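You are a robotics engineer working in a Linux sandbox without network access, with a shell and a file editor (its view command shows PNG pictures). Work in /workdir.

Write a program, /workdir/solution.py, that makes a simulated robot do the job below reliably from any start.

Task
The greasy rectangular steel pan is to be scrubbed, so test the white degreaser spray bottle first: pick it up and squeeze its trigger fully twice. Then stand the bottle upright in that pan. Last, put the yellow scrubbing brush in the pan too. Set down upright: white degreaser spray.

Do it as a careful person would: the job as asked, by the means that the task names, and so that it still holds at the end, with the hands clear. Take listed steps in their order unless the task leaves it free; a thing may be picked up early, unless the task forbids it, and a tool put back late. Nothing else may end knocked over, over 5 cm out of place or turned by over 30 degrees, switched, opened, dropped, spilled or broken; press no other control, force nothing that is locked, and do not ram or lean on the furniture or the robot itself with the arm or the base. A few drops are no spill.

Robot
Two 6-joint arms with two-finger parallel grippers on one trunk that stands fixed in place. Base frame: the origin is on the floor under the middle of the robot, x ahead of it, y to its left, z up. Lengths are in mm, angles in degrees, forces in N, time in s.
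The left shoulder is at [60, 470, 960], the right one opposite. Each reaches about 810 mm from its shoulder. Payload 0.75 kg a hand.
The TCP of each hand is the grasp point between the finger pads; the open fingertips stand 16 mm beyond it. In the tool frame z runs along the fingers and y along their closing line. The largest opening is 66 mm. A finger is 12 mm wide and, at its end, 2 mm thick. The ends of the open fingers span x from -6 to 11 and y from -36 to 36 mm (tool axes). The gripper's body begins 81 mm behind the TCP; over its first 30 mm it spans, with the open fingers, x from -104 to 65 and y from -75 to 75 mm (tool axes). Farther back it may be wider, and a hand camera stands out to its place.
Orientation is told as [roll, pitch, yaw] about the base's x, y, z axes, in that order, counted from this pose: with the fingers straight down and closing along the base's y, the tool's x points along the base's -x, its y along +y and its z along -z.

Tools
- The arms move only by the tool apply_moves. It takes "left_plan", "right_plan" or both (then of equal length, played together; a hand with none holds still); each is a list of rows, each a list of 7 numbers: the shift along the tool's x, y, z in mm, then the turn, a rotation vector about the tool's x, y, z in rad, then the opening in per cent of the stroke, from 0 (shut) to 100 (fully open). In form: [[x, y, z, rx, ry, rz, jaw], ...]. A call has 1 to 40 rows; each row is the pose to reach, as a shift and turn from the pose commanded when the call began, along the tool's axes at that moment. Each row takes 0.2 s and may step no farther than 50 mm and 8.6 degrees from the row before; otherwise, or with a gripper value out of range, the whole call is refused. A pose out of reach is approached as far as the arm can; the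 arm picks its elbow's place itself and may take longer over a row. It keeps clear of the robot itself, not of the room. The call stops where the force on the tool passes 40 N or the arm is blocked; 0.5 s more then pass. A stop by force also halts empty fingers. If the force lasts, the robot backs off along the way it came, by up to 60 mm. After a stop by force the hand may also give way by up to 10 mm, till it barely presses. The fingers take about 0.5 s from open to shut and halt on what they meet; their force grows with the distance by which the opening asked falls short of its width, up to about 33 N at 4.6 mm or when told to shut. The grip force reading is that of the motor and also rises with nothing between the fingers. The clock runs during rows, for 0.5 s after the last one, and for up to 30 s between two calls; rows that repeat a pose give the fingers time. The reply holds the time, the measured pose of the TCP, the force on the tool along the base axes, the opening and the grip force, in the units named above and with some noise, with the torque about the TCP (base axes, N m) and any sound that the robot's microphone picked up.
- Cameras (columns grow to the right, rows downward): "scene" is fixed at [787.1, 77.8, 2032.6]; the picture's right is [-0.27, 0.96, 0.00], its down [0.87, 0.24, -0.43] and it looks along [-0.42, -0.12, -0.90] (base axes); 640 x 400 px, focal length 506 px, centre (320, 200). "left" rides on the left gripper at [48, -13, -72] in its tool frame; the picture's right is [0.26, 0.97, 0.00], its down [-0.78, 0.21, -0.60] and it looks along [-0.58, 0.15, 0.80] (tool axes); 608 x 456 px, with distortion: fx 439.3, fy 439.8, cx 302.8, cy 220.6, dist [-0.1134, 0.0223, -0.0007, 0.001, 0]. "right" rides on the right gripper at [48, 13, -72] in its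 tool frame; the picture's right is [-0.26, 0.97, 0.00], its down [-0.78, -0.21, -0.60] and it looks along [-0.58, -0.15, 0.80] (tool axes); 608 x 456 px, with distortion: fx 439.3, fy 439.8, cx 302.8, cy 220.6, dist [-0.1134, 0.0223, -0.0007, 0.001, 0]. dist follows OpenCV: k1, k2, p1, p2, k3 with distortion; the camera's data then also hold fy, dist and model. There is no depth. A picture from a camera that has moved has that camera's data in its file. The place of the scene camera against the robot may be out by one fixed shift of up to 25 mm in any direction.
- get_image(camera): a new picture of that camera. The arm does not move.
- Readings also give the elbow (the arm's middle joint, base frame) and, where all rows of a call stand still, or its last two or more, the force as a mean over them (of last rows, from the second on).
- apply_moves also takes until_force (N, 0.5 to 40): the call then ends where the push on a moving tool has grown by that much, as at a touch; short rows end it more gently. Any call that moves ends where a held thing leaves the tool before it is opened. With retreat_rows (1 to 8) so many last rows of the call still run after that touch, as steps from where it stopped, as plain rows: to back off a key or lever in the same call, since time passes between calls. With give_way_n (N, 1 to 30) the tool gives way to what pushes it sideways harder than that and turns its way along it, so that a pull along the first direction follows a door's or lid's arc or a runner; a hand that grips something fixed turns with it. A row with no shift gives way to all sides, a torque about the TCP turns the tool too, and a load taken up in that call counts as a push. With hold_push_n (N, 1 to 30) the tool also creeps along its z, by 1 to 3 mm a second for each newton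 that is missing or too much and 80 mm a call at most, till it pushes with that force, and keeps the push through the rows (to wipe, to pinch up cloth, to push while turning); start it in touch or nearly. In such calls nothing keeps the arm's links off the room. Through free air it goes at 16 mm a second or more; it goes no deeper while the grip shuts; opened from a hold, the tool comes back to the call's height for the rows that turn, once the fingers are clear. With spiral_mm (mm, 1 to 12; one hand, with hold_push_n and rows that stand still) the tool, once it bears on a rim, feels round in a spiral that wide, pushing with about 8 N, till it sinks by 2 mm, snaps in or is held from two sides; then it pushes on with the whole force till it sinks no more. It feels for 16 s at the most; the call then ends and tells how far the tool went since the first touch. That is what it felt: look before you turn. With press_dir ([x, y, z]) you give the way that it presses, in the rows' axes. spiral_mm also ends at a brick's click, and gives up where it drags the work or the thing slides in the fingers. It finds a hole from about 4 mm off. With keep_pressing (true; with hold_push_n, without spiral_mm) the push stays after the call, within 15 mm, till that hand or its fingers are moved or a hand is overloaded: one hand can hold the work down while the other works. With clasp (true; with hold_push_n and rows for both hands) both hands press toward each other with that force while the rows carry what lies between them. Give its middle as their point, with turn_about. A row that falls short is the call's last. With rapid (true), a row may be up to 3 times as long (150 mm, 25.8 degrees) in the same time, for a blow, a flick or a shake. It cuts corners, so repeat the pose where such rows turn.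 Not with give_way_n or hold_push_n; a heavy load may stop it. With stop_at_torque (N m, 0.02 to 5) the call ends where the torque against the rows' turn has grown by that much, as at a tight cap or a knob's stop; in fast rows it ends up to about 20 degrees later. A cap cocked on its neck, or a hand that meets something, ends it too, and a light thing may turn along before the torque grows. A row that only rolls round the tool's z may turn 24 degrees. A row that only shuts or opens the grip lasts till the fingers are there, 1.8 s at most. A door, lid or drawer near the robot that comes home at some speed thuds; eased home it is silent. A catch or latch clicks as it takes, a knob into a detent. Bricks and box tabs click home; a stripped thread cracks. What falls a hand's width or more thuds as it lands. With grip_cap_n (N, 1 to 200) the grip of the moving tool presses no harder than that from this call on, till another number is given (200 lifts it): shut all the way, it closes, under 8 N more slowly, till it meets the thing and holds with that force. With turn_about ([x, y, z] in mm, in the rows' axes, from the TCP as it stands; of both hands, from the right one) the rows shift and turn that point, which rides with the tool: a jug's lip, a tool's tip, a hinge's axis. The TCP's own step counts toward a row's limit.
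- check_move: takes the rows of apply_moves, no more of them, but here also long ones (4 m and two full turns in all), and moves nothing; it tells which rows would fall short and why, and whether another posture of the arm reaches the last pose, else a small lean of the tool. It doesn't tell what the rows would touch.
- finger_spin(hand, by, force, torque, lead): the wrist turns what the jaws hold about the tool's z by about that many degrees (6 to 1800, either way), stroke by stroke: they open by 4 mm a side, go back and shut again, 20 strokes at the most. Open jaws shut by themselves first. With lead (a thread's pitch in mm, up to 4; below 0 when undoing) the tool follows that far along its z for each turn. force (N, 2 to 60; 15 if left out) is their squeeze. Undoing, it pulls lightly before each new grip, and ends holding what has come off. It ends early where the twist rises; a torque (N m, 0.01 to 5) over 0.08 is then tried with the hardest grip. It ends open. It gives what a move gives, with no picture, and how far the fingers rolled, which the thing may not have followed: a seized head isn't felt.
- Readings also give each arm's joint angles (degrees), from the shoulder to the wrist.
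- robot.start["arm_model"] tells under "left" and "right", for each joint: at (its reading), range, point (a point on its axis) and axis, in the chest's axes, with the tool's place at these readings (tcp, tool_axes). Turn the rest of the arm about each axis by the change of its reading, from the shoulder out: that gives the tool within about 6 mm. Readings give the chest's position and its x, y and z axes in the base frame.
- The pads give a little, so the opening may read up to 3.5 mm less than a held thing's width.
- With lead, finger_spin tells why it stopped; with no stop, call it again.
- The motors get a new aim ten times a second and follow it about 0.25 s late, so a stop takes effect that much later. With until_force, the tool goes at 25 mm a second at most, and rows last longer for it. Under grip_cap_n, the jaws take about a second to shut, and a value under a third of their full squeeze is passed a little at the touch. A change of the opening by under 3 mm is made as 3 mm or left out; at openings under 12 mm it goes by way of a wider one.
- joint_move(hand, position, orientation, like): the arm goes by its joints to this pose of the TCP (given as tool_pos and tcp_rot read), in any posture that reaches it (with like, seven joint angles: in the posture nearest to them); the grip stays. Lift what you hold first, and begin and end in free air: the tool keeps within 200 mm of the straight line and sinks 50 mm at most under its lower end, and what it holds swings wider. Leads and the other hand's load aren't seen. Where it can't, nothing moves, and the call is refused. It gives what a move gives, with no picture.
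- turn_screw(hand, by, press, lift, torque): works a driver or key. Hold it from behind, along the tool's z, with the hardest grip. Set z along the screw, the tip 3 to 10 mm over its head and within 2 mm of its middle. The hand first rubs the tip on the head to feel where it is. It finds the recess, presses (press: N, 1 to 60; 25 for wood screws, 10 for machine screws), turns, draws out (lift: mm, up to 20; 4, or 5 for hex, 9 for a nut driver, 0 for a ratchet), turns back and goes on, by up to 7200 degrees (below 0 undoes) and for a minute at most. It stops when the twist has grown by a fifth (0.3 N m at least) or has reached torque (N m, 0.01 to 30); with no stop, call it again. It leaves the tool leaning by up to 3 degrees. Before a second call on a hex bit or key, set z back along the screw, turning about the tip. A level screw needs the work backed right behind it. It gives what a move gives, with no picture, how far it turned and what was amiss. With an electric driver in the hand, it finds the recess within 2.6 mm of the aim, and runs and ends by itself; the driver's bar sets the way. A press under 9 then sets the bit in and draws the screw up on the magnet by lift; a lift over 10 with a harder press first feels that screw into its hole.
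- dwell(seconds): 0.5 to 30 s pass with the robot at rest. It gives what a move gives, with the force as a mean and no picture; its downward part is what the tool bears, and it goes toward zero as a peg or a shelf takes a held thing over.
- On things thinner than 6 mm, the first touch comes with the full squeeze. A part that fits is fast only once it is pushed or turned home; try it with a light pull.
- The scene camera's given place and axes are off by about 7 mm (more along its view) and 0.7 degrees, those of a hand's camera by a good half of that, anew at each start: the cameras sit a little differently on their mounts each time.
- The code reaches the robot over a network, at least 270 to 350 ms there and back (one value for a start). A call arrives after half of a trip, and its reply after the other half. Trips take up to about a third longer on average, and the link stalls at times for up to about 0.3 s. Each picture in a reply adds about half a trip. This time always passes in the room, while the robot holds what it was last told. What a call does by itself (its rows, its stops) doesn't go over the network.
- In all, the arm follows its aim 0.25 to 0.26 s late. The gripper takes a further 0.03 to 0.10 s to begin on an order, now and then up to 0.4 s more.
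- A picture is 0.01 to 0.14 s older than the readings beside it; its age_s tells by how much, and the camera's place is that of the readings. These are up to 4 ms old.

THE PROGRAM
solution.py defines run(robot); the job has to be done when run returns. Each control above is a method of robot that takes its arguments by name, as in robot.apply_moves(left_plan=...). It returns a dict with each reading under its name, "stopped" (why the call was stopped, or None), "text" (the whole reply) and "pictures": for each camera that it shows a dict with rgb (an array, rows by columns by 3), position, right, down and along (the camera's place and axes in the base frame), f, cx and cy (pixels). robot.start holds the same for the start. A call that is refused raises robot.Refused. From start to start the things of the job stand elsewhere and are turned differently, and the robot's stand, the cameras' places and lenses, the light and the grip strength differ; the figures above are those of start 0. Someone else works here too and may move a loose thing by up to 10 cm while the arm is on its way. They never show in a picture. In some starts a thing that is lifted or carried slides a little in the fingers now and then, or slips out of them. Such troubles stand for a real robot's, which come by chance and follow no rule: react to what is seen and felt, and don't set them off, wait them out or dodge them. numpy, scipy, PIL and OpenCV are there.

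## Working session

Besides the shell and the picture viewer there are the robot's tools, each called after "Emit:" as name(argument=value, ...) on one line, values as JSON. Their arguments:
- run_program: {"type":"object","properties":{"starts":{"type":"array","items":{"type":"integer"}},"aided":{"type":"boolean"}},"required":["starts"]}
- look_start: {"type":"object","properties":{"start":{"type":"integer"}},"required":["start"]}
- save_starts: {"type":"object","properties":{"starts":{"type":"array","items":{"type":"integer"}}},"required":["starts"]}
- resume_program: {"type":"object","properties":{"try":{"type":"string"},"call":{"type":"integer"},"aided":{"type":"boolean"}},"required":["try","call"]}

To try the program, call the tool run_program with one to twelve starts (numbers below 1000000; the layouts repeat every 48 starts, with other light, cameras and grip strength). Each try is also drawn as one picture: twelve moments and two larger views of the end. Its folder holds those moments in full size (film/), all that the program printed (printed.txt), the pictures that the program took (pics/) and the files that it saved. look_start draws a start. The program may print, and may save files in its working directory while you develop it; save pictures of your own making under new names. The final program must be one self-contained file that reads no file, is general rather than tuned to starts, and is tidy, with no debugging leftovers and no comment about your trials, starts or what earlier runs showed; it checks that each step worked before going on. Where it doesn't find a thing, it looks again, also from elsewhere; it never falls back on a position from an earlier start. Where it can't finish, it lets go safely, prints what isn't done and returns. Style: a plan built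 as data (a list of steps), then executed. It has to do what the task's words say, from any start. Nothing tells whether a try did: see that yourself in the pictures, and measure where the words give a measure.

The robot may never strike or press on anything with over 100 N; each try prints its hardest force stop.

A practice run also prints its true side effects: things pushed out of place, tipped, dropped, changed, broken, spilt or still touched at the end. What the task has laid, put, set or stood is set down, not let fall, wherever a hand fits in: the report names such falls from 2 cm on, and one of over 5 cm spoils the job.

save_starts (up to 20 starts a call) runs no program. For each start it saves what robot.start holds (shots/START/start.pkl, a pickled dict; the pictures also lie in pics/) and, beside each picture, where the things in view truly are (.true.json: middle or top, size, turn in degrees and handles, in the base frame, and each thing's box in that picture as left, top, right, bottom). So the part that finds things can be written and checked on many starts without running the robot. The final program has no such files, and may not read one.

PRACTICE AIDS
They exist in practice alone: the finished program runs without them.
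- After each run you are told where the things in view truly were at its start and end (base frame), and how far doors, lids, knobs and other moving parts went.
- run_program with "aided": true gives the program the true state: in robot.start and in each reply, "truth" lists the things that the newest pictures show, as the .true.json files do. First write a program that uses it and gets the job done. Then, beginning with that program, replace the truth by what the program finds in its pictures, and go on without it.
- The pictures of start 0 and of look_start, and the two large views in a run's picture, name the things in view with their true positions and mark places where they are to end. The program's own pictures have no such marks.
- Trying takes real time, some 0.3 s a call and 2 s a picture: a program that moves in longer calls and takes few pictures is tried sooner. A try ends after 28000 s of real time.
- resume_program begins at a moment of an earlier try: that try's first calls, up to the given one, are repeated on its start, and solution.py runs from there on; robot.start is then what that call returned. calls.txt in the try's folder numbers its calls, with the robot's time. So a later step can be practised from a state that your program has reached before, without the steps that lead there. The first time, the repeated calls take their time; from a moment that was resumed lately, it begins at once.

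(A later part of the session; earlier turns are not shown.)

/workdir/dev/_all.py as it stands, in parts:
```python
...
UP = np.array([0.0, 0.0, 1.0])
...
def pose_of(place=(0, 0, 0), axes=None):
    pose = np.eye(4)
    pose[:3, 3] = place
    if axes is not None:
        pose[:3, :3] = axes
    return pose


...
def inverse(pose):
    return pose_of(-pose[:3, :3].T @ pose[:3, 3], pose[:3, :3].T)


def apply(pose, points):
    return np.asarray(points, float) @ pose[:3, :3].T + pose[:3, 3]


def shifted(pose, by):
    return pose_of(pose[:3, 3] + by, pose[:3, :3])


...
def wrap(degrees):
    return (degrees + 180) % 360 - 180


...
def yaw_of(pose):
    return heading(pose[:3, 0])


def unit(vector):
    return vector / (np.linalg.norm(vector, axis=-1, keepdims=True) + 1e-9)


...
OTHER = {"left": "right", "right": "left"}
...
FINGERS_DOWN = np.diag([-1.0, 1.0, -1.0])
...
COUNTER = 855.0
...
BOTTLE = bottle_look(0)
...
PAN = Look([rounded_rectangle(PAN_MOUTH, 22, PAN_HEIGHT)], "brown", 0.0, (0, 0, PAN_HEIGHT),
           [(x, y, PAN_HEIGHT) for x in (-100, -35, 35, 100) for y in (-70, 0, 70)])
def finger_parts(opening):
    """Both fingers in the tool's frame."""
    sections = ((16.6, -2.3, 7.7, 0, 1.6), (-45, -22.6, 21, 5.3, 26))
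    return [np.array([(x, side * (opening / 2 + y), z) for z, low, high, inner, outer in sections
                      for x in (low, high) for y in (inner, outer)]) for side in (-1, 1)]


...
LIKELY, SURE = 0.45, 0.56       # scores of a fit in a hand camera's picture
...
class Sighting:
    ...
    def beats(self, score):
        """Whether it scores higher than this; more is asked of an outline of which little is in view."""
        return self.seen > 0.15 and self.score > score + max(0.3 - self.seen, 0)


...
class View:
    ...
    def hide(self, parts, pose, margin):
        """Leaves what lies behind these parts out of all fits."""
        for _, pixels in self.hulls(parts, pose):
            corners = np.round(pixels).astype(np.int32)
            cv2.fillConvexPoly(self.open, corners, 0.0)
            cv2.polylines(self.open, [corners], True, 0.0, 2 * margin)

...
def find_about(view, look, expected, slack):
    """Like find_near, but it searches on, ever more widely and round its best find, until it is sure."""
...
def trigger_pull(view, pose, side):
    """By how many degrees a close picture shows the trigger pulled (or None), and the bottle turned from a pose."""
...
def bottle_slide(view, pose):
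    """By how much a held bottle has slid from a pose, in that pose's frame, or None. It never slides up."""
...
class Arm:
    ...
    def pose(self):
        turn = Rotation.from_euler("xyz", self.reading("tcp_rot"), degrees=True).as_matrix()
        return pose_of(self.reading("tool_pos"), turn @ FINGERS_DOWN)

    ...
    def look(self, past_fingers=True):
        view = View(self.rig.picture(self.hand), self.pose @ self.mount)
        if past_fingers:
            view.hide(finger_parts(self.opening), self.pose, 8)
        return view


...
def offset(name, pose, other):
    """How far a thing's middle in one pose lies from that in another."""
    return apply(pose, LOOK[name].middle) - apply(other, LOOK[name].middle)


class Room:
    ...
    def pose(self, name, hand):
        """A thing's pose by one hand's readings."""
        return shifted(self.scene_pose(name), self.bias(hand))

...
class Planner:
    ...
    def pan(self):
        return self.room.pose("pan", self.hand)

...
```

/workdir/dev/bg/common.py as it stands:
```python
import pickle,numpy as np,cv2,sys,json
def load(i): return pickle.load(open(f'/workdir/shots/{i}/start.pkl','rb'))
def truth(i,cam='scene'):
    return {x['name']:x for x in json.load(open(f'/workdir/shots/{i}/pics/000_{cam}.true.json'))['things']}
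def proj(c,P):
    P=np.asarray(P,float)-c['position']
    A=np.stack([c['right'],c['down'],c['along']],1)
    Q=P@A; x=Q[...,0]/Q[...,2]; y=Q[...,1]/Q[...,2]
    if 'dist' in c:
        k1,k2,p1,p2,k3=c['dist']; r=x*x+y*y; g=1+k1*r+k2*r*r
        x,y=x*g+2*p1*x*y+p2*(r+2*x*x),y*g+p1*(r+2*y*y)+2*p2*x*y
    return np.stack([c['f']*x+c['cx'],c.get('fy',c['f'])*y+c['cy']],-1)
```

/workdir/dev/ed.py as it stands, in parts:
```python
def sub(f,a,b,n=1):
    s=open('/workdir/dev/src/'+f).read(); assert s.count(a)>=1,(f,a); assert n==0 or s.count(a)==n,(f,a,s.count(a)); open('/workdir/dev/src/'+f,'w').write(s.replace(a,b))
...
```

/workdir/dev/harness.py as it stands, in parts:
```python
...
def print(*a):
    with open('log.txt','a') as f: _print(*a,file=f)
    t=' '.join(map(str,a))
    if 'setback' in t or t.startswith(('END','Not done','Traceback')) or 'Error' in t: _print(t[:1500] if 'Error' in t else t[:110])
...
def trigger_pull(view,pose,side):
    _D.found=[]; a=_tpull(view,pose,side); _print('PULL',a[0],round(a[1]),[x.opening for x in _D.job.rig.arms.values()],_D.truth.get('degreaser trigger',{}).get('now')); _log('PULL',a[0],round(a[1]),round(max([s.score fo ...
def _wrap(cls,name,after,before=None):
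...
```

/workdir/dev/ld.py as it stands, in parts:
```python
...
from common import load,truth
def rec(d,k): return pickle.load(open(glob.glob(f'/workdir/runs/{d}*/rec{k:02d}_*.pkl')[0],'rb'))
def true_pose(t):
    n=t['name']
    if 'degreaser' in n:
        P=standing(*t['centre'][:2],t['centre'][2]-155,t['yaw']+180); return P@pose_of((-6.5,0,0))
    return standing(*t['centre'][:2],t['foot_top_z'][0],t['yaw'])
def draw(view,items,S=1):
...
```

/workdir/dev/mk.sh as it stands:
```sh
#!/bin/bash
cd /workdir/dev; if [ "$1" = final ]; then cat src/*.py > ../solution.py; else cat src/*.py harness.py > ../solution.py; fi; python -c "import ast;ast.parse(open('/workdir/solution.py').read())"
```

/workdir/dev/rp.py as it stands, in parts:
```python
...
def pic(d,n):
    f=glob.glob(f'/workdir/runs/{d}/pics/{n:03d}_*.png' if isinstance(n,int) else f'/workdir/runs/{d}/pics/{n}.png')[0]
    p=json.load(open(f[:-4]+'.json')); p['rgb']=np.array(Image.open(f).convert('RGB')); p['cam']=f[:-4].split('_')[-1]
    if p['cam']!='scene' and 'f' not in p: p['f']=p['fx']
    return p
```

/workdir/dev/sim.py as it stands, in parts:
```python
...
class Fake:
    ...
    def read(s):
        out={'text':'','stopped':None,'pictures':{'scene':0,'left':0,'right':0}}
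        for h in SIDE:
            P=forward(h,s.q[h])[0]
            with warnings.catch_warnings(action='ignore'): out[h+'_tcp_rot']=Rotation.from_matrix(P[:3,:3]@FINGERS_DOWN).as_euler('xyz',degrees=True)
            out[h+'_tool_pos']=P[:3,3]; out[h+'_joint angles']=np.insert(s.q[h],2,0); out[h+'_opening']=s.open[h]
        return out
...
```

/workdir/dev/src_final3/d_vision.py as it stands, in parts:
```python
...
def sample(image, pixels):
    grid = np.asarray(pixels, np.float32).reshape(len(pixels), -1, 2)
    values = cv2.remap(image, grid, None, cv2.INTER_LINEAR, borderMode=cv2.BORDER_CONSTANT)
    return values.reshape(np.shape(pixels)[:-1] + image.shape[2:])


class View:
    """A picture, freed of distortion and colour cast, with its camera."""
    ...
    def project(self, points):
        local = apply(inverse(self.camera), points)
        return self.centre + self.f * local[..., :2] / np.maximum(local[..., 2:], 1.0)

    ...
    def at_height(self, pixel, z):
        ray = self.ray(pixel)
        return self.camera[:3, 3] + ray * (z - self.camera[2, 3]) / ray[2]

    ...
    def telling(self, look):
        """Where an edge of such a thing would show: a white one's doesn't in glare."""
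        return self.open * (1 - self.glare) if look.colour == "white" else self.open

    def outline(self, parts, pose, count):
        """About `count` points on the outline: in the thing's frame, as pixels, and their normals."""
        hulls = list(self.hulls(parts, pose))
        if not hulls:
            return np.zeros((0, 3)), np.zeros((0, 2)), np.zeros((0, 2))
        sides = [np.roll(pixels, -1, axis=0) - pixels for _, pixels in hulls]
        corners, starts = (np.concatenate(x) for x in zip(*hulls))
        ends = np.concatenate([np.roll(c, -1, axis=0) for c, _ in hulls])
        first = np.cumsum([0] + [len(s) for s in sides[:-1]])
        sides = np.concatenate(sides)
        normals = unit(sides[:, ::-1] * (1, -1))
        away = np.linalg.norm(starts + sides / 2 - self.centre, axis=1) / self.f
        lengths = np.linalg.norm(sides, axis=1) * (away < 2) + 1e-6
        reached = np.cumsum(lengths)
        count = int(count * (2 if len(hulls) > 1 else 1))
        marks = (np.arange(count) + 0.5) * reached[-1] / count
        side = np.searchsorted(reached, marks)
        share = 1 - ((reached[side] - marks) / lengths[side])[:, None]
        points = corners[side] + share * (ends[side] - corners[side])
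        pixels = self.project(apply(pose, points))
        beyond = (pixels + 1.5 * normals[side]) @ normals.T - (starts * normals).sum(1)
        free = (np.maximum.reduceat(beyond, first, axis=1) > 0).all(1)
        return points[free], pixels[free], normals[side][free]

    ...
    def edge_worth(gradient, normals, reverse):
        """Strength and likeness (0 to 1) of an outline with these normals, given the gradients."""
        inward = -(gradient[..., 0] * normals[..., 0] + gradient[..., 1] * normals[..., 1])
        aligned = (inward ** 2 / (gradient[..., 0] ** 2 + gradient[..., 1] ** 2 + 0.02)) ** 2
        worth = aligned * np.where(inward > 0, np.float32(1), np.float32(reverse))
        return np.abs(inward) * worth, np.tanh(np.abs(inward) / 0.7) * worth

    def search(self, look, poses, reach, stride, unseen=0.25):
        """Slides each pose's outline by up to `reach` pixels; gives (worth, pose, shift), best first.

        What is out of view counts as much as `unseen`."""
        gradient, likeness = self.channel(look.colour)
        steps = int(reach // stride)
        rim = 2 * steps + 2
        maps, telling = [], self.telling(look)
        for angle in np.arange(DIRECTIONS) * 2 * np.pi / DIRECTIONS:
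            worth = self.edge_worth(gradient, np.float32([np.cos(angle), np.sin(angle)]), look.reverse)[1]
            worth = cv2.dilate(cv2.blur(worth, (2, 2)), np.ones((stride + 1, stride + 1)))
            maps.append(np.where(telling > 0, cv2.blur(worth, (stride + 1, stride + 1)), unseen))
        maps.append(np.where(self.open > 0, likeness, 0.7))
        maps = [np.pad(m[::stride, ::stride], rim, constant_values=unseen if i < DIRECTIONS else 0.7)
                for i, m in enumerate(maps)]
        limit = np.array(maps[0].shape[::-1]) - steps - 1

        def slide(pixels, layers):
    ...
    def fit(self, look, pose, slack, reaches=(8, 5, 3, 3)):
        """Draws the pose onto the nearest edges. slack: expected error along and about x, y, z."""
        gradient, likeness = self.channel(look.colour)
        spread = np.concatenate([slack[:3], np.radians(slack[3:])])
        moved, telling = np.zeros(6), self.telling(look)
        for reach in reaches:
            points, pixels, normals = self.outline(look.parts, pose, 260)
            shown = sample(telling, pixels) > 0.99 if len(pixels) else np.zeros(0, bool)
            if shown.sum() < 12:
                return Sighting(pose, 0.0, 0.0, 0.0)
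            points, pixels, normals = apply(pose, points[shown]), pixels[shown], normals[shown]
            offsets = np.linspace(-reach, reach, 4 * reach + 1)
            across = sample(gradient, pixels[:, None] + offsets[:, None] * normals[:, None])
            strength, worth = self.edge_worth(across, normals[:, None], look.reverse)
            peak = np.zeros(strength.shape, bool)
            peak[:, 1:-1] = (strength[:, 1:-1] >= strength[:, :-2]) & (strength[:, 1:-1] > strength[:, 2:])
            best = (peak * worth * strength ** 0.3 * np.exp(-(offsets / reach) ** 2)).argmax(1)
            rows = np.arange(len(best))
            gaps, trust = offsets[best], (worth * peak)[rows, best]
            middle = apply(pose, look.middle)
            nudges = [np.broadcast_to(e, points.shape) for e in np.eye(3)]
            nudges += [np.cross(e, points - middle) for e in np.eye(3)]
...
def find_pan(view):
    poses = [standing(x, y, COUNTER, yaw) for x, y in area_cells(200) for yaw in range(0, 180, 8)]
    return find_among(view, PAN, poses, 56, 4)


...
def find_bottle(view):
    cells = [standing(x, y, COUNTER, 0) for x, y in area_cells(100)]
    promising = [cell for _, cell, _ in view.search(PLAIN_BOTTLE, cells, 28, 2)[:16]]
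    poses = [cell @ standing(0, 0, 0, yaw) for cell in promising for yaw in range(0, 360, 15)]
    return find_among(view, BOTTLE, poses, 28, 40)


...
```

```bash
cd /workdir/dev; python - <<'E'
from ed import *
sub('d_vision.py','''    def outline(self, parts, pose, count):''','''    def reverse(self, look):
        """Each pixel's worth of an edge whose contrast runs the wrong way: beside glare, a white thing is the darker."""
        beside_glare = cv2.dilate(self.glare, np.ones((11, 11))) * (look.colour == "white")
        return np.maximum(beside_glare, np.float32(look.reverse))

    def outline(self, parts, pose, count):''')
sub('d_vision.py','''np.where(inward > 0, np.float32(1), np.float32(reverse))''','''np.where(inward > 0, np.float32(1), reverse)''')
sub('d_vision.py','''        maps, telling = [], self.telling(look)
''','''        maps, telling, reverse = [], self.telling(look), self.reverse(look)
''')
sub('d_vision.py','''np.float32([np.cos(angle), np.sin(angle)]), look.reverse)[1]''','''np.float32([np.cos(angle), np.sin(angle)]), reverse)[1]''')
sub('d_vision.py','''        moved, telling = np.zeros(6), self.telling(look)
''','''        moved, telling, reverse = np.zeros(6), self.telling(look), self.reverse(look)
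''')
sub('d_vision.py','''self.edge_worth(across, normals[:, None], look.reverse)''','''self.edge_worth(across, normals[:, None], sample(reverse, pixels)[:, None])''')
E
cat > t_glare.py <<'E'
from rp import *
import re,os,sys,pickle
new=View.reverse
def old(self,look): return np.full(self.glare.shape,look.reverse,np.float32)
runs={}
for r in sorted(glob.glob('/workdir/runs/*_start*')):
    st=int(r.split('start')[1]); ps=sorted(glob.glob(r+'/pics/*_scene.png'))
    if st not in runs and len(ps)>2 and os.path.exists(r+'/printed.txt') and int(os.path.basename(r)[:3])>=33 and not 56<=int(os.path.basename(r)[:3])<=65: runs[st]=(os.path.basename(r),os.path.basename(ps[1])[:-4])
def ev(st):
    cv2.setNumThreads(1)
    p=pic(*runs[st]); T=truth(st%48); v=View(p); pan=find_pan(v); v.camera=shifted(v.camera,-(pan.pose[2,3]-COUNTER)*UP)
    tp=true_pose(T['steam pan']); off=(v.at_height(View(p).project(apply(pan.pose,PAN.middle)),COUNTER+100)-tp[:3,3])*(1,1,0)
    tb=shifted(true_pose(T['white degreaser spray']),off); out=[]
    for f in (old,new):
        View.reverse=f; s=find_bottle(v); c=apply(tb,BOTTLE.middle)
        e=v.at_height(v.project(apply(s.pose,BOTTLE.middle)),c[2])-c
        out.append((np.linalg.norm(e),wrap(yaw_of(s.pose)-yaw_of(tb)),s.score,s.seen))
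    return out
if __name__=='__main__':
    from multiprocessing import Pool
    S=sorted(runs); print(len(S))
    R=np.array(Pool(2).map(ev,S)); pickle.dump((S,R,runs),open('glare.pkl','wb'))
    np.set_printoptions(precision=2)
    bad=(R[:,:,0]>18)|(abs(R[:,:,1])>15)|(R[:,:,2]<0.5)
    print('bad',bad.sum(0),'score pct',np.percentile(R[:,:,2],[1,5,25,50],axis=0).T)
    for s,r,b in zip(S,R,bad):
        if b.any(): print(s,runs[s],r[0],r[1])
E
time timeout 570 python t_glare.py
```

```text
155
bad [3 1] score pct [[0.53 0.6  0.78 0.86]
 [0.59 0.66 0.78 0.86]]
45 ('033_start45', '081_scene') [566.54 101.97   0.48   1.  ] [566.55 101.98   0.48   1.  ]
9041 ('055_start9041', '007_scene') [  7.36 -43.21   0.67   0.87] [ 7.55 -0.1   0.89  1.  ]
9245 ('069_start9245', '006_scene') [81.57 77.83  0.57  0.43] [ 4.27 -0.37  0.69  0.83]
real	2m49.208s
user	5m14.714s
sys	0m8.220s
```

```bash
cd /workdir/dev; cat t_sight.py | head -40; grep -n "def view_of" -A12 *.py | head -30; cat > t_glare2.py <<'E'
from ld import *
import sys,os
np.set_printoptions(suppress=True,precision=1,linewidth=200)
new=View.reverse
def old(self,look): return np.full(self.glare.shape,look.reverse,np.float32)
def view_of(r,hide=True):
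    p=dict(r['pic']); p['rgb']=cv2.imdecode(p['rgb'],1); h=r['cam']; rd=r['read']
    pose=pose_of(rd[h+'_tool_pos'],Rotation.from_euler('xyz',rd[h+'_tcp_rot'],degrees=True).as_matrix()@FINGERS_DOWN)
    v=View(p,pose@r['mount'][h])
    if hide: v.hide(finger_parts(rd[h+'_opening']),pose,8)
    return v,pose
def ev(f):
    cv2.setNumThreads(1)
    r=pickle.load(open(f,'rb'))
    if r['cam']=='scene': return
    fits=[x for x in r['fits'] if x[0]=='bottle']
    if not fits: return
    v,_=view_of(r); name,exp,p,a=fits[0]
    if (v.glare*v.open).mean()<0.02: return
    out=[]
    for g in (old,new):
        View.reverse=g; out.append(find_about(v,BOTTLE,exp,a[0]))
    A,B=out
    if A is None or B is None: return f,None
    return f,(np.linalg.norm(offset('bottle',A.pose,B.pose)),wrap(yaw_of(A.pose)-yaw_of(B.pose)),A.score,B.score,a[0],np.linalg.norm(offset('bottle',A.pose,exp)),np.linalg.norm(offset('bottle',B.pose,exp)),wrap(yaw_of(A.pose)-yaw_of(exp)),wrap(yaw_of(B.pose)-yaw_of(exp)))
if __name__=='__main__':
    from multiprocessing import Pool
    F=[f for f in sorted(glob.glob('/workdir/runs/*/rec*_*.pkl')) if int(f.split('/')[-2][:3])>=43 and 'scene' not in f]
    print(len(F)); R=[x for x in Pool(2).map(ev,F,8) if x]
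    D=np.array([x[1] for x in R if x[1]]); np.set_printoptions(precision=2)
    print(len(R),len(D),'diff pct',np.percentile(D[:,0],[50,90,99]),'scores',np.percentile(D[:,2:4],[1,10,50],axis=0).T)
    for f,x in R:
        if x is None or x[0]>3 or abs(x[1])>5: print(f[14:],x and np.array(x))
E
time timeout 570 python t_glare2.py
```

```text
from ld import *
np.set_printoptions(suppress=True,precision=0,linewidth=200)
D={}
for f in sorted(glob.glob('/workdir/runs/04[0-48]*/log.txt')+glob.glob('/workdir/runs/05[1-9]*/log.txt')):
    d=f.split('/')[-2]
    for k,r in enumerate(recs(d),1):
        for n,e,p,a in r['fits']:
            if p is None: continue
            held=r['held'][OTHER[r['cam']]][0]==n
            dd=apply(p,LOOK[n].middle)-apply(e,LOOK[n].middle)
            D.setdefault((n,held,a[0]),[]).append((np.linalg.norm(dd),dd[2],p[2,3]-COUNTER,d[:3]+'_'+d[9:]+'#%d'%k))
for key,v in sorted(D.items()):
    a=np.array([x[:3] for x in v]); print(key,len(v),'dist',np.percentile(a[:,0],[50,90,99]),[(round(x[0]),x[3]) for x in sorted(v)[-3:]],'dz',np.sort(a[:,1])[[0,min(1,len(a)-1),-min(2,len(a)),-1]],'z',np.sort(a[:,2])[[0,min(1,len(a)-1),-min(2,len(a)),-1]] if not key[1] else '')
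ld.py:35:def view_of(r):
ld.py-36-    p=picture(r); h=r['cam']
ld.py-37-    if h=='scene': return View(p,shifted(View.camera_of(p),-(r['camera_error'] or 0)*UP))
ld.py-38-    v=View(p,tcp(r,h)@r['mount'][h]); v.hide(finger_parts(r['read'][h+'_opening']),tcp(r,h),8); return v
ld.py-39-def grid(ims,n,name='h.png',S=1):
ld.py-40-    H=max(i.shape[0] for i in ims); W=max(i.shape[1] for i in ims)
ld.py-41-    ims=[np.pad(i,((0,H-i.shape[0]),(0,W-i.shape[1]),(0,0))) for i in ims]; ims+=[ims[0]*0]*(-len(ims)%n)
ld.py-42-    g=np.vstack([np.hstack(ims[k:k+n]) for k in range(0,len(ims),n)])
ld.py-43-    if os.path.exists(name): os.remove(name)
ld.py-44-    cv2.imwrite(name,cv2.resize(g,None,fx=S,fy=S,interpolation=cv2.INTER_AREA if S<1 else cv2.INTER_CUBIC))
ld.py-45-def tilt_of(pose): return np.degrees(np.arccos(np.clip(pose[2, 2], -1, 1)))
3579
612 612 diff pct [ 0.12  1.05 26.23] scores [[0.36 0.6  0.72]
 [0.38 0.61 0.73]]
043_start6045/rec70_left.pkl [ 27.19  -0.09   0.42   0.37  60.   112.96  99.97 -18.16 -18.07]
044_start7023/rec03_right.pkl [ 5.15 -1.47  0.62  0.71 60.   25.32 28.01 -1.97 -0.5 ]
045_start6043/rec03_right.pkl [ 4.82  0.41  0.84  0.83 60.   27.18 25.97  1.02  0.61]
048_start8023/rec04_right.pkl [ 6.54  0.08  0.61  0.73 20.    4.71  2.81 -0.29 -0.36]
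048_start8023/rec05_right.pkl [ 3.17 -1.18  0.65  0.71 10.    1.81  4.82 -1.99 -0.8 ]
048_start8023/rec06_right.pkl [ 3.78 -0.37  0.57  0.73 10.    4.86  3.55  1.65  2.02]
053_start8069/rec19_left.pkl [ 3.28 -0.83  0.71  0.73 10.    2.92  2.31 -0.17  0.67]
053_start8075/rec03_right.pkl [ 4.59 -3.66  0.6   0.7  60.   31.62 33.99  0.49  4.16]
054_start8120/rec04_right.pkl [ 3.83 -0.22  0.62  0.77 20.    1.99  2.68 -1.08 -0.86]
064_start9006/rec20_right.pkl [32.22 -0.79  0.41  0.49 60.   48.57 77.52 -8.34 -7.55]
064_start9006/rec21_right.pkl [ 6.81  0.89  0.39  0.41 72.   80.94 78.39 -2.9  -3.79]
064_start9006/rec32_right.pkl [38.99  6.56  0.29  0.35 60.   41.09 37.27 -2.29 -8.84]
064_start9006/rec33_right.pkl [ 93.88  19.     0.35   0.25  72.    46.62  56.37  -1.86 -20.86]
064_start9006/rec36_right.pkl [ 19.92  23.91   0.32   0.28  60.    42.96  41.18  -9.05 -32.95]
064_start9006/rec37_right.pkl [88.02 -0.45  0.27  0.26 72.   91.43 73.46 -4.12 -3.66]
064_start9006/rec40_right.pkl [27.01  4.11  0.37  0.4  60.   81.32 64.52 -2.15 -6.26]
064_start9006/rec41_right.pkl [70.61  6.3   0.27  0.47 72.   45.2  83.79 -1.52 -7.82]
real	2m49.566s
user	5m21.235s
sys	0m11.564s
```

```bash
cd /workdir/dev; cat > t_glare3.py <<'E'
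from t_glare2 import *
def ev(f):
    cv2.setNumThreads(1)
    r=pickle.load(open(f,'rb')); h=r['cam']
    if h=='scene': return
    v,pose=view_of(r,False)
    if v.glare.mean()<0.02: return
    out=[]
    if r['held'][h][0]=='bottle':
        for g in (old,new):
            View.reverse=g; out.append(bottle_slide(v,pose@inverse(r['held'][h][1])))
        return 'slide',f,out
    if r['held'][OTHER[h]][0]=='bottle' and not r['fits'] and 37<r['read'][h+'_opening']<58:
        k=int(f.split('rec')[-1].split('_')[0]); q=pickle.load(open(f.replace(f'rec{k:02d}',f'rec{k-1:02d}'),'rb')); P=q['fits'][-1][2]
        side=1 if apply(inverse(P),pose[:3,3]-60*pose[:3,2])[1]>0 else -1
        v,_=view_of(r)
        for g in (old,new):
            View.reverse=g; out.append(trigger_pull(v,P,side))
        return 'pull',f,out,r['truth'].get('degreaser trigger',{}).get('now')
if __name__=='__main__':
    from multiprocessing import Pool
    F=[f for f in sorted(glob.glob('/workdir/runs/*/rec*_*.pkl')) if 43<=int(f.split('/')[-2][:3])<=54 and 'scene' not in f]
    R=[x for x in Pool(2).map(ev,F,8) if x]
    print(sum(x[0]=='slide' for x in R),sum(x[0]=='pull' for x in R))
    for x in R:
        a,b=x[2]
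        if x[0]=='slide' and ((a is None)!=(b is None) or a is not None and np.linalg.norm(a-b)>3): print(x[1][14:],a,b)
        if x[0]=='pull' and (a[0]!=b[0] or abs(a[1]-b[1])>4): print(x[1][14:],a,b,x[3])
    ims=[]
    View.reverse=new
    for f in ('064_start9006/rec20_right.pkl','064_start9006/rec41_right.pkl','048_start8023/rec04_right.pkl'):
        r=pickle.load(open('/workdir/runs/'+f,'rb')); v,_=view_of(r); n,exp,p,a=r['fits'][0]; ims.append(draw(v,[(BOTTLE.parts,find_about(v,BOTTLE,exp,a[0]).pose)]))
    cv2.imwrite('/tmp/m.png',np.hstack(ims))
E
time timeout 570 python t_glare3.py; python lint.py | grep -v shadows
```

```text
unused in anywhere {'pose'}
once []
long [427] lines 2359multiprocessing.pool.RemoteTraceback: 
"""
Traceback (most recent call last):
  File "/workdir/dev/t_glare3.py", line 14, in ev
    k=int(f.split('rec')[-1].split('_')[0]); q=pickle.load(open(f.replace(f'rec{k:02d}',f'rec{k-1:02d}'),'rb')); P=q['fits'][-1][2]
                                                           ~~~~^^^^^^^^^^^^^^^^^^^^^^^^^^^^^^^^^^^^^^^^^^^^^^^
FileNotFoundError: [Errno 2] No such file or directory: '/workdir/runs/043_start5052/rec22_left.pkl'
"""

The above exception was the direct cause of the following exception:

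Traceback (most recent call last):
  File "/workdir/dev/t_glare3.py", line 23, in <module>
    R=[x for x in Pool(2).map(ev,F,8) if x]
                  ~~~~~~~~~~~^^^^^^^^
FileNotFoundError: [Errno 2] No such file or directory: '/workdir/runs/043_start5052/rec22_left.pkl'

real	1m35.192s
user	2m50.960s
sys	0m15.865s
```

View /tmp/m.png

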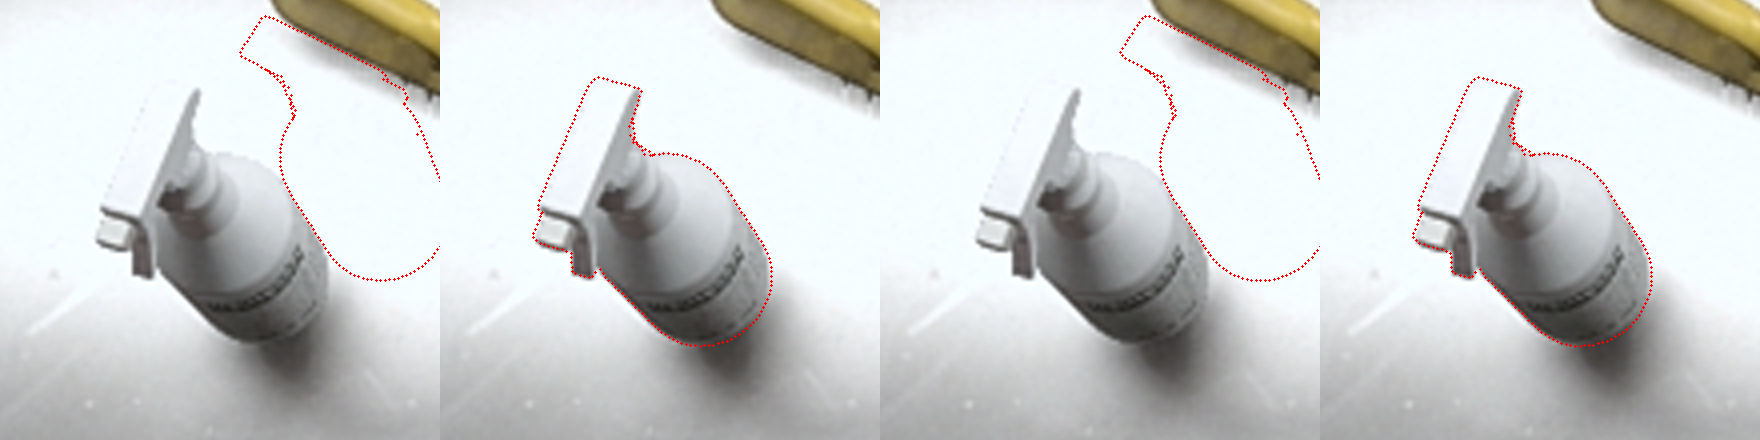

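```bash
cd /workdir/dev; python - <<'E'
s=open('t_glare3.py').read()
s=s.replace("""q=pickle.load(open(f.replace(f'rec{k:02d}',f'rec{k-1:02d}'),'rb')); P=q['fits'][-1][2]""","""g=[x for j in range(1,5) if os.path.exists(x:=f.replace(f'rec{k:02d}',f'rec{k-j:02d}'))]
        q=pickle.load(open(g[0],'rb'))
        if not q['fits'] or q['fits'][-1][2] is None: return
        P=q['fits'][-1][2]""")
open('t_glare3.py','w').write(s)
from ed import *
sub('d_vision.py','''"""Each pixel's worth of an edge whose contrast runs the wrong way: beside glare, a white thing is the darker."""''','''"""Each pixel's worth of an edge whose contrast runs the wrong way; beside glare, a white thing is dark."""''')
E
time timeout 570 python t_glare3.py; python lint.py | grep -v shadows
```

```text
338 38
043_start5052/rec23_left.pkl (20, np.float64(-2.279136978699039)) (22, np.float64(-2.617307407845813)) 22.0
053_start8096/rec35_left.pkl [ 2.3 -1.4  0.4] [ 1.9 -2.8 -2.4]
unused in anywhere {'pose'}
once []
long [] lines 2359
real	3m14.540s
user	6m4.903s
sys	0m10.666s
```

View /tmp/m.png

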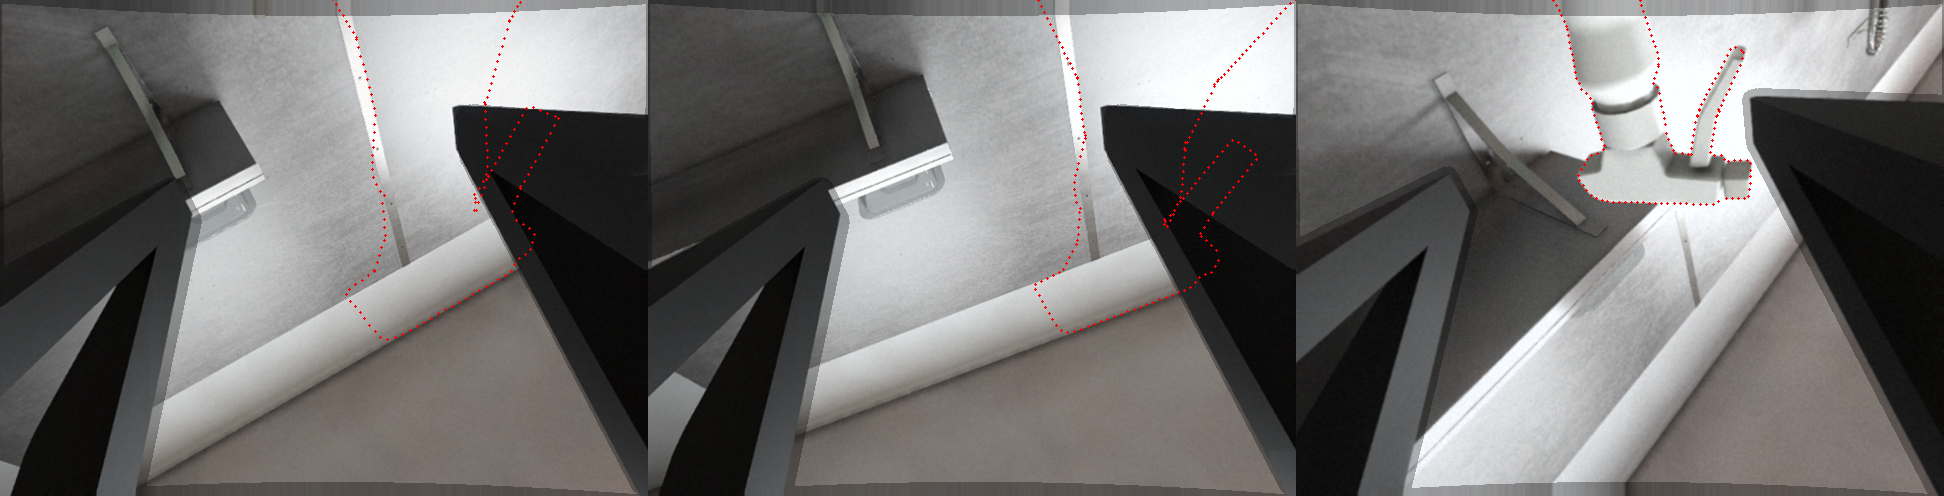

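```bash
cd /workdir/dev; cat > t_glare4.py <<'E'
from t_glare2 import *
def ev(f):
    cv2.setNumThreads(1)
    r=pickle.load(open(f,'rb'))
    fits=[x for x in r['fits'] if x[0]=='bottle' and x[3][0]>=60]
    if not fits: return
    v,_=view_of(r); name,exp,p,a=fits[0]
    if (v.glare*v.open).mean()<0.02: return
    if p is not None:
        v.hide(BOTTLE.parts,p,10)
        side=np.sign(v.centre[0]-v.project(apply(p,BOTTLE.middle))[0]); exp=shifted(p,side*45*unit(v.camera[:3,0]*(1,1,0)))
    out=[]
    for g in (old,new):
        View.reverse=g; s=find_about(v,BOTTLE,exp,60)
        out.append((s.score,s.beats(LIKELY),s.beats(LIKELY) and abs(s.pose[2,3]-exp[2,3])<34) if s else (0,0,0))
    return out
if __name__=='__main__':
    from multiprocessing import Pool
    F=[f for f in sorted(glob.glob('/workdir/runs/*/rec*_*.pkl')) if int(f.split('/')[-2][:3])>=43 and 'scene' not in f]
    D=np.array([x for x in Pool(2).map(ev,F,8) if x],float); np.set_printoptions(precision=3)
    print(len(D),'mean score, likely, accepted (old/new)\n',D.mean(0))
E
time timeout 570 python t_glare4.py
```

```text
104 mean score, likely, accepted (old/new)
 [[0.414 0.038 0.029]
 [0.418 0.038 0.029]]
real	4m14.407s
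user	8m10.834s
sys	0m7.418s
```

```bash
cd /workdir/dev; ./mk.sh final; rm -rf src_final4; cp -r src src_final4; md5sum ../solution.py; sed -n 1,40p ../solution.py; grep -n "open(\|pickle\|truth\|print(" ../solution.py
```

```text
91f9bd5071e032642436f01ab3c1593c  ../solution.py
"""Tests the degreaser spray, stands it in the steel pan and lays the scrubbing brush beside it.

One hand holds the bottle by its neck while the other squeezes the trigger against the collar.
The job is the list PLAN at the end of this file. run() always takes the first step that isn't
done, so a step that went wrong, or was undone by someone, is taken up again.
"""

import heapq
import itertools
import warnings
from contextlib import contextmanager
from dataclasses import dataclass
from functools import cache, cached_property, partial

import cv2
import numpy as np
from scipy.spatial.transform import Rotation


class Setback(Exception):
    """A step did not work; the plan is taken up again at the first thing that is still undone."""


class Refusal(Setback):
    """The robot refused a call, and nothing has moved."""


# ---------------------------------------------------------------- geometry
# A pose is a 4 x 4 matrix in the base frame; lengths in mm, angles in degrees.

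UP = np.array([0.0, 0.0, 1.0])


def spin(axis, degrees):
    c, s = np.cos(np.radians(degrees)), np.sin(np.radians(degrees))
    i, j = {"x": (1, 2), "y": (2, 0), "z": (0, 1)}[axis]
    matrix = np.eye(3)
    matrix[i, i], matrix[i, j], matrix[j, i], matrix[j, j] = c, -s, s, c
    return matrix

2336:        print(f"  setback: {setback if isinstance(setback, Setback) else repr(setback)}")
2347:        print(step.words)
2357:        print("Not done:", "; ".join(undone))
2359:        print("The job is done.")
```

Emit:
run_program(starts=[9245,9149])

```text
start 9245: the program ran to its end; ended at 351 s after 161 calls; force stops 0; side effects: none; picture: runs/071_start9245/film.png
truly, at the start (base frame, mm): white degreaser spray middle [602.0, -294.0, 1010.0], turned 168.0 degrees; degreaser trigger middle [635.0, -302.0, 1120.0], turned to -0.0 degrees (shut 0.0, open 22.0); gastro pan top [498.0, 54.0, 859.0], turned 93.0 degrees; scrubbing brush middle [423.0, -245.0, 897.0], turned -116.0 degrees; steam pan middle [498.0, 54.0, 905.0], turned 93.0 degrees
truly, at the end (base frame, mm): white degreaser spray middle [462.0, 123.0, 1014.0], turned -142.0 degrees; degreaser trigger middle [489.0, 144.0, 1124.0], turned to -0.0 degrees (shut 0.0, open 22.0); gastro pan top [498.0, 54.0, 859.0], turned 93.0 degrees; scrubbing brush middle [488.0, -21.0, 901.0], turned -162.0 degrees; steam pan middle [498.0, 54.0, 905.0], turned 93.0 degrees
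truly, parts that move: degreaser trigger turns from 0 (shut) to 22 (open) degrees: -0 at the start, -0 to 22 on the way, -0 at the end; utensil drawer slides from 0 (shut) to 400 (open) mm: 0 at the start, 0 to 0 on the way, 0 at the end
take the hands out of the view
find the pan, the bottle and the brush
pick up the bottle
bring the free hand to the trigger
squeeze the trigger fully
squeeze the trigger fully again
stand the bottle upright in the pan
pick up the brush
put the brush in the pan
take the hands clear and look the work over
The job is done.

start 9149: the program ran to its end; ended at 308 s after 150 calls; force stops 0; side effects: none; picture: runs/071_start9149/film.png
truly, at the start (base frame, mm): white degreaser spray middle [602.0, -294.0, 1010.0], turned 168.0 degrees; degreaser trigger middle [635.0, -302.0, 1120.0], turned to -0.0 degrees (shut 0.0, open 22.0); gastro pan top [498.0, 54.0, 859.0], turned 93.0 degrees; scrubbing brush middle [423.0, -245.0, 897.0], turned -116.0 degrees; steam pan middle [498.0, 54.0, 905.0], turned 93.0 degrees
truly, at the end (base frame, mm): white degreaser spray middle [452.0, 119.0, 1014.0], turned -170.0 degrees; degreaser trigger middle [485.0, 125.0, 1124.0], turned to -0.0 degrees (shut 0.0, open 22.0); gastro pan top [498.0, 54.0, 859.0], turned 93.0 degrees; scrubbing brush middle [489.0, -21.0, 901.0], turned -161.0 degrees; steam pan middle [498.0, 54.0, 905.0], turned 93.0 degrees
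truly, parts that move: degreaser trigger turns from 0 (shut) to 22 (open) degrees: -0 at the start, -0 to 22 on the way, -0 at the end; sanitiser pump slides from 0 (shut) to 20 (open) mm: -0 at the start, -0 to -0 on the way, -0 at the end; utensil drawer slides from 0 (shut) to 400 (open) mm: 0 at the start, 0 to 0 on the way, 0 at the end; dish soap pump slides from 0 (shut) to 20 (open) mm: -0 at the start, -0 to -0 on the way, -0 at the end
take the hands out of the view
find the pan, the bottle and the brush
pick up the bottle
bring the free hand to the trigger
squeeze the trigger fully
squeeze the trigger fully again
stand the bottle upright in the pan
  setback: the bottle's place in the pan is farther out than it seemed
stand the bottle upright in the pan
pick up the brush
put the brush in the pan
take the hands clear and look the work over
The job is done.
```

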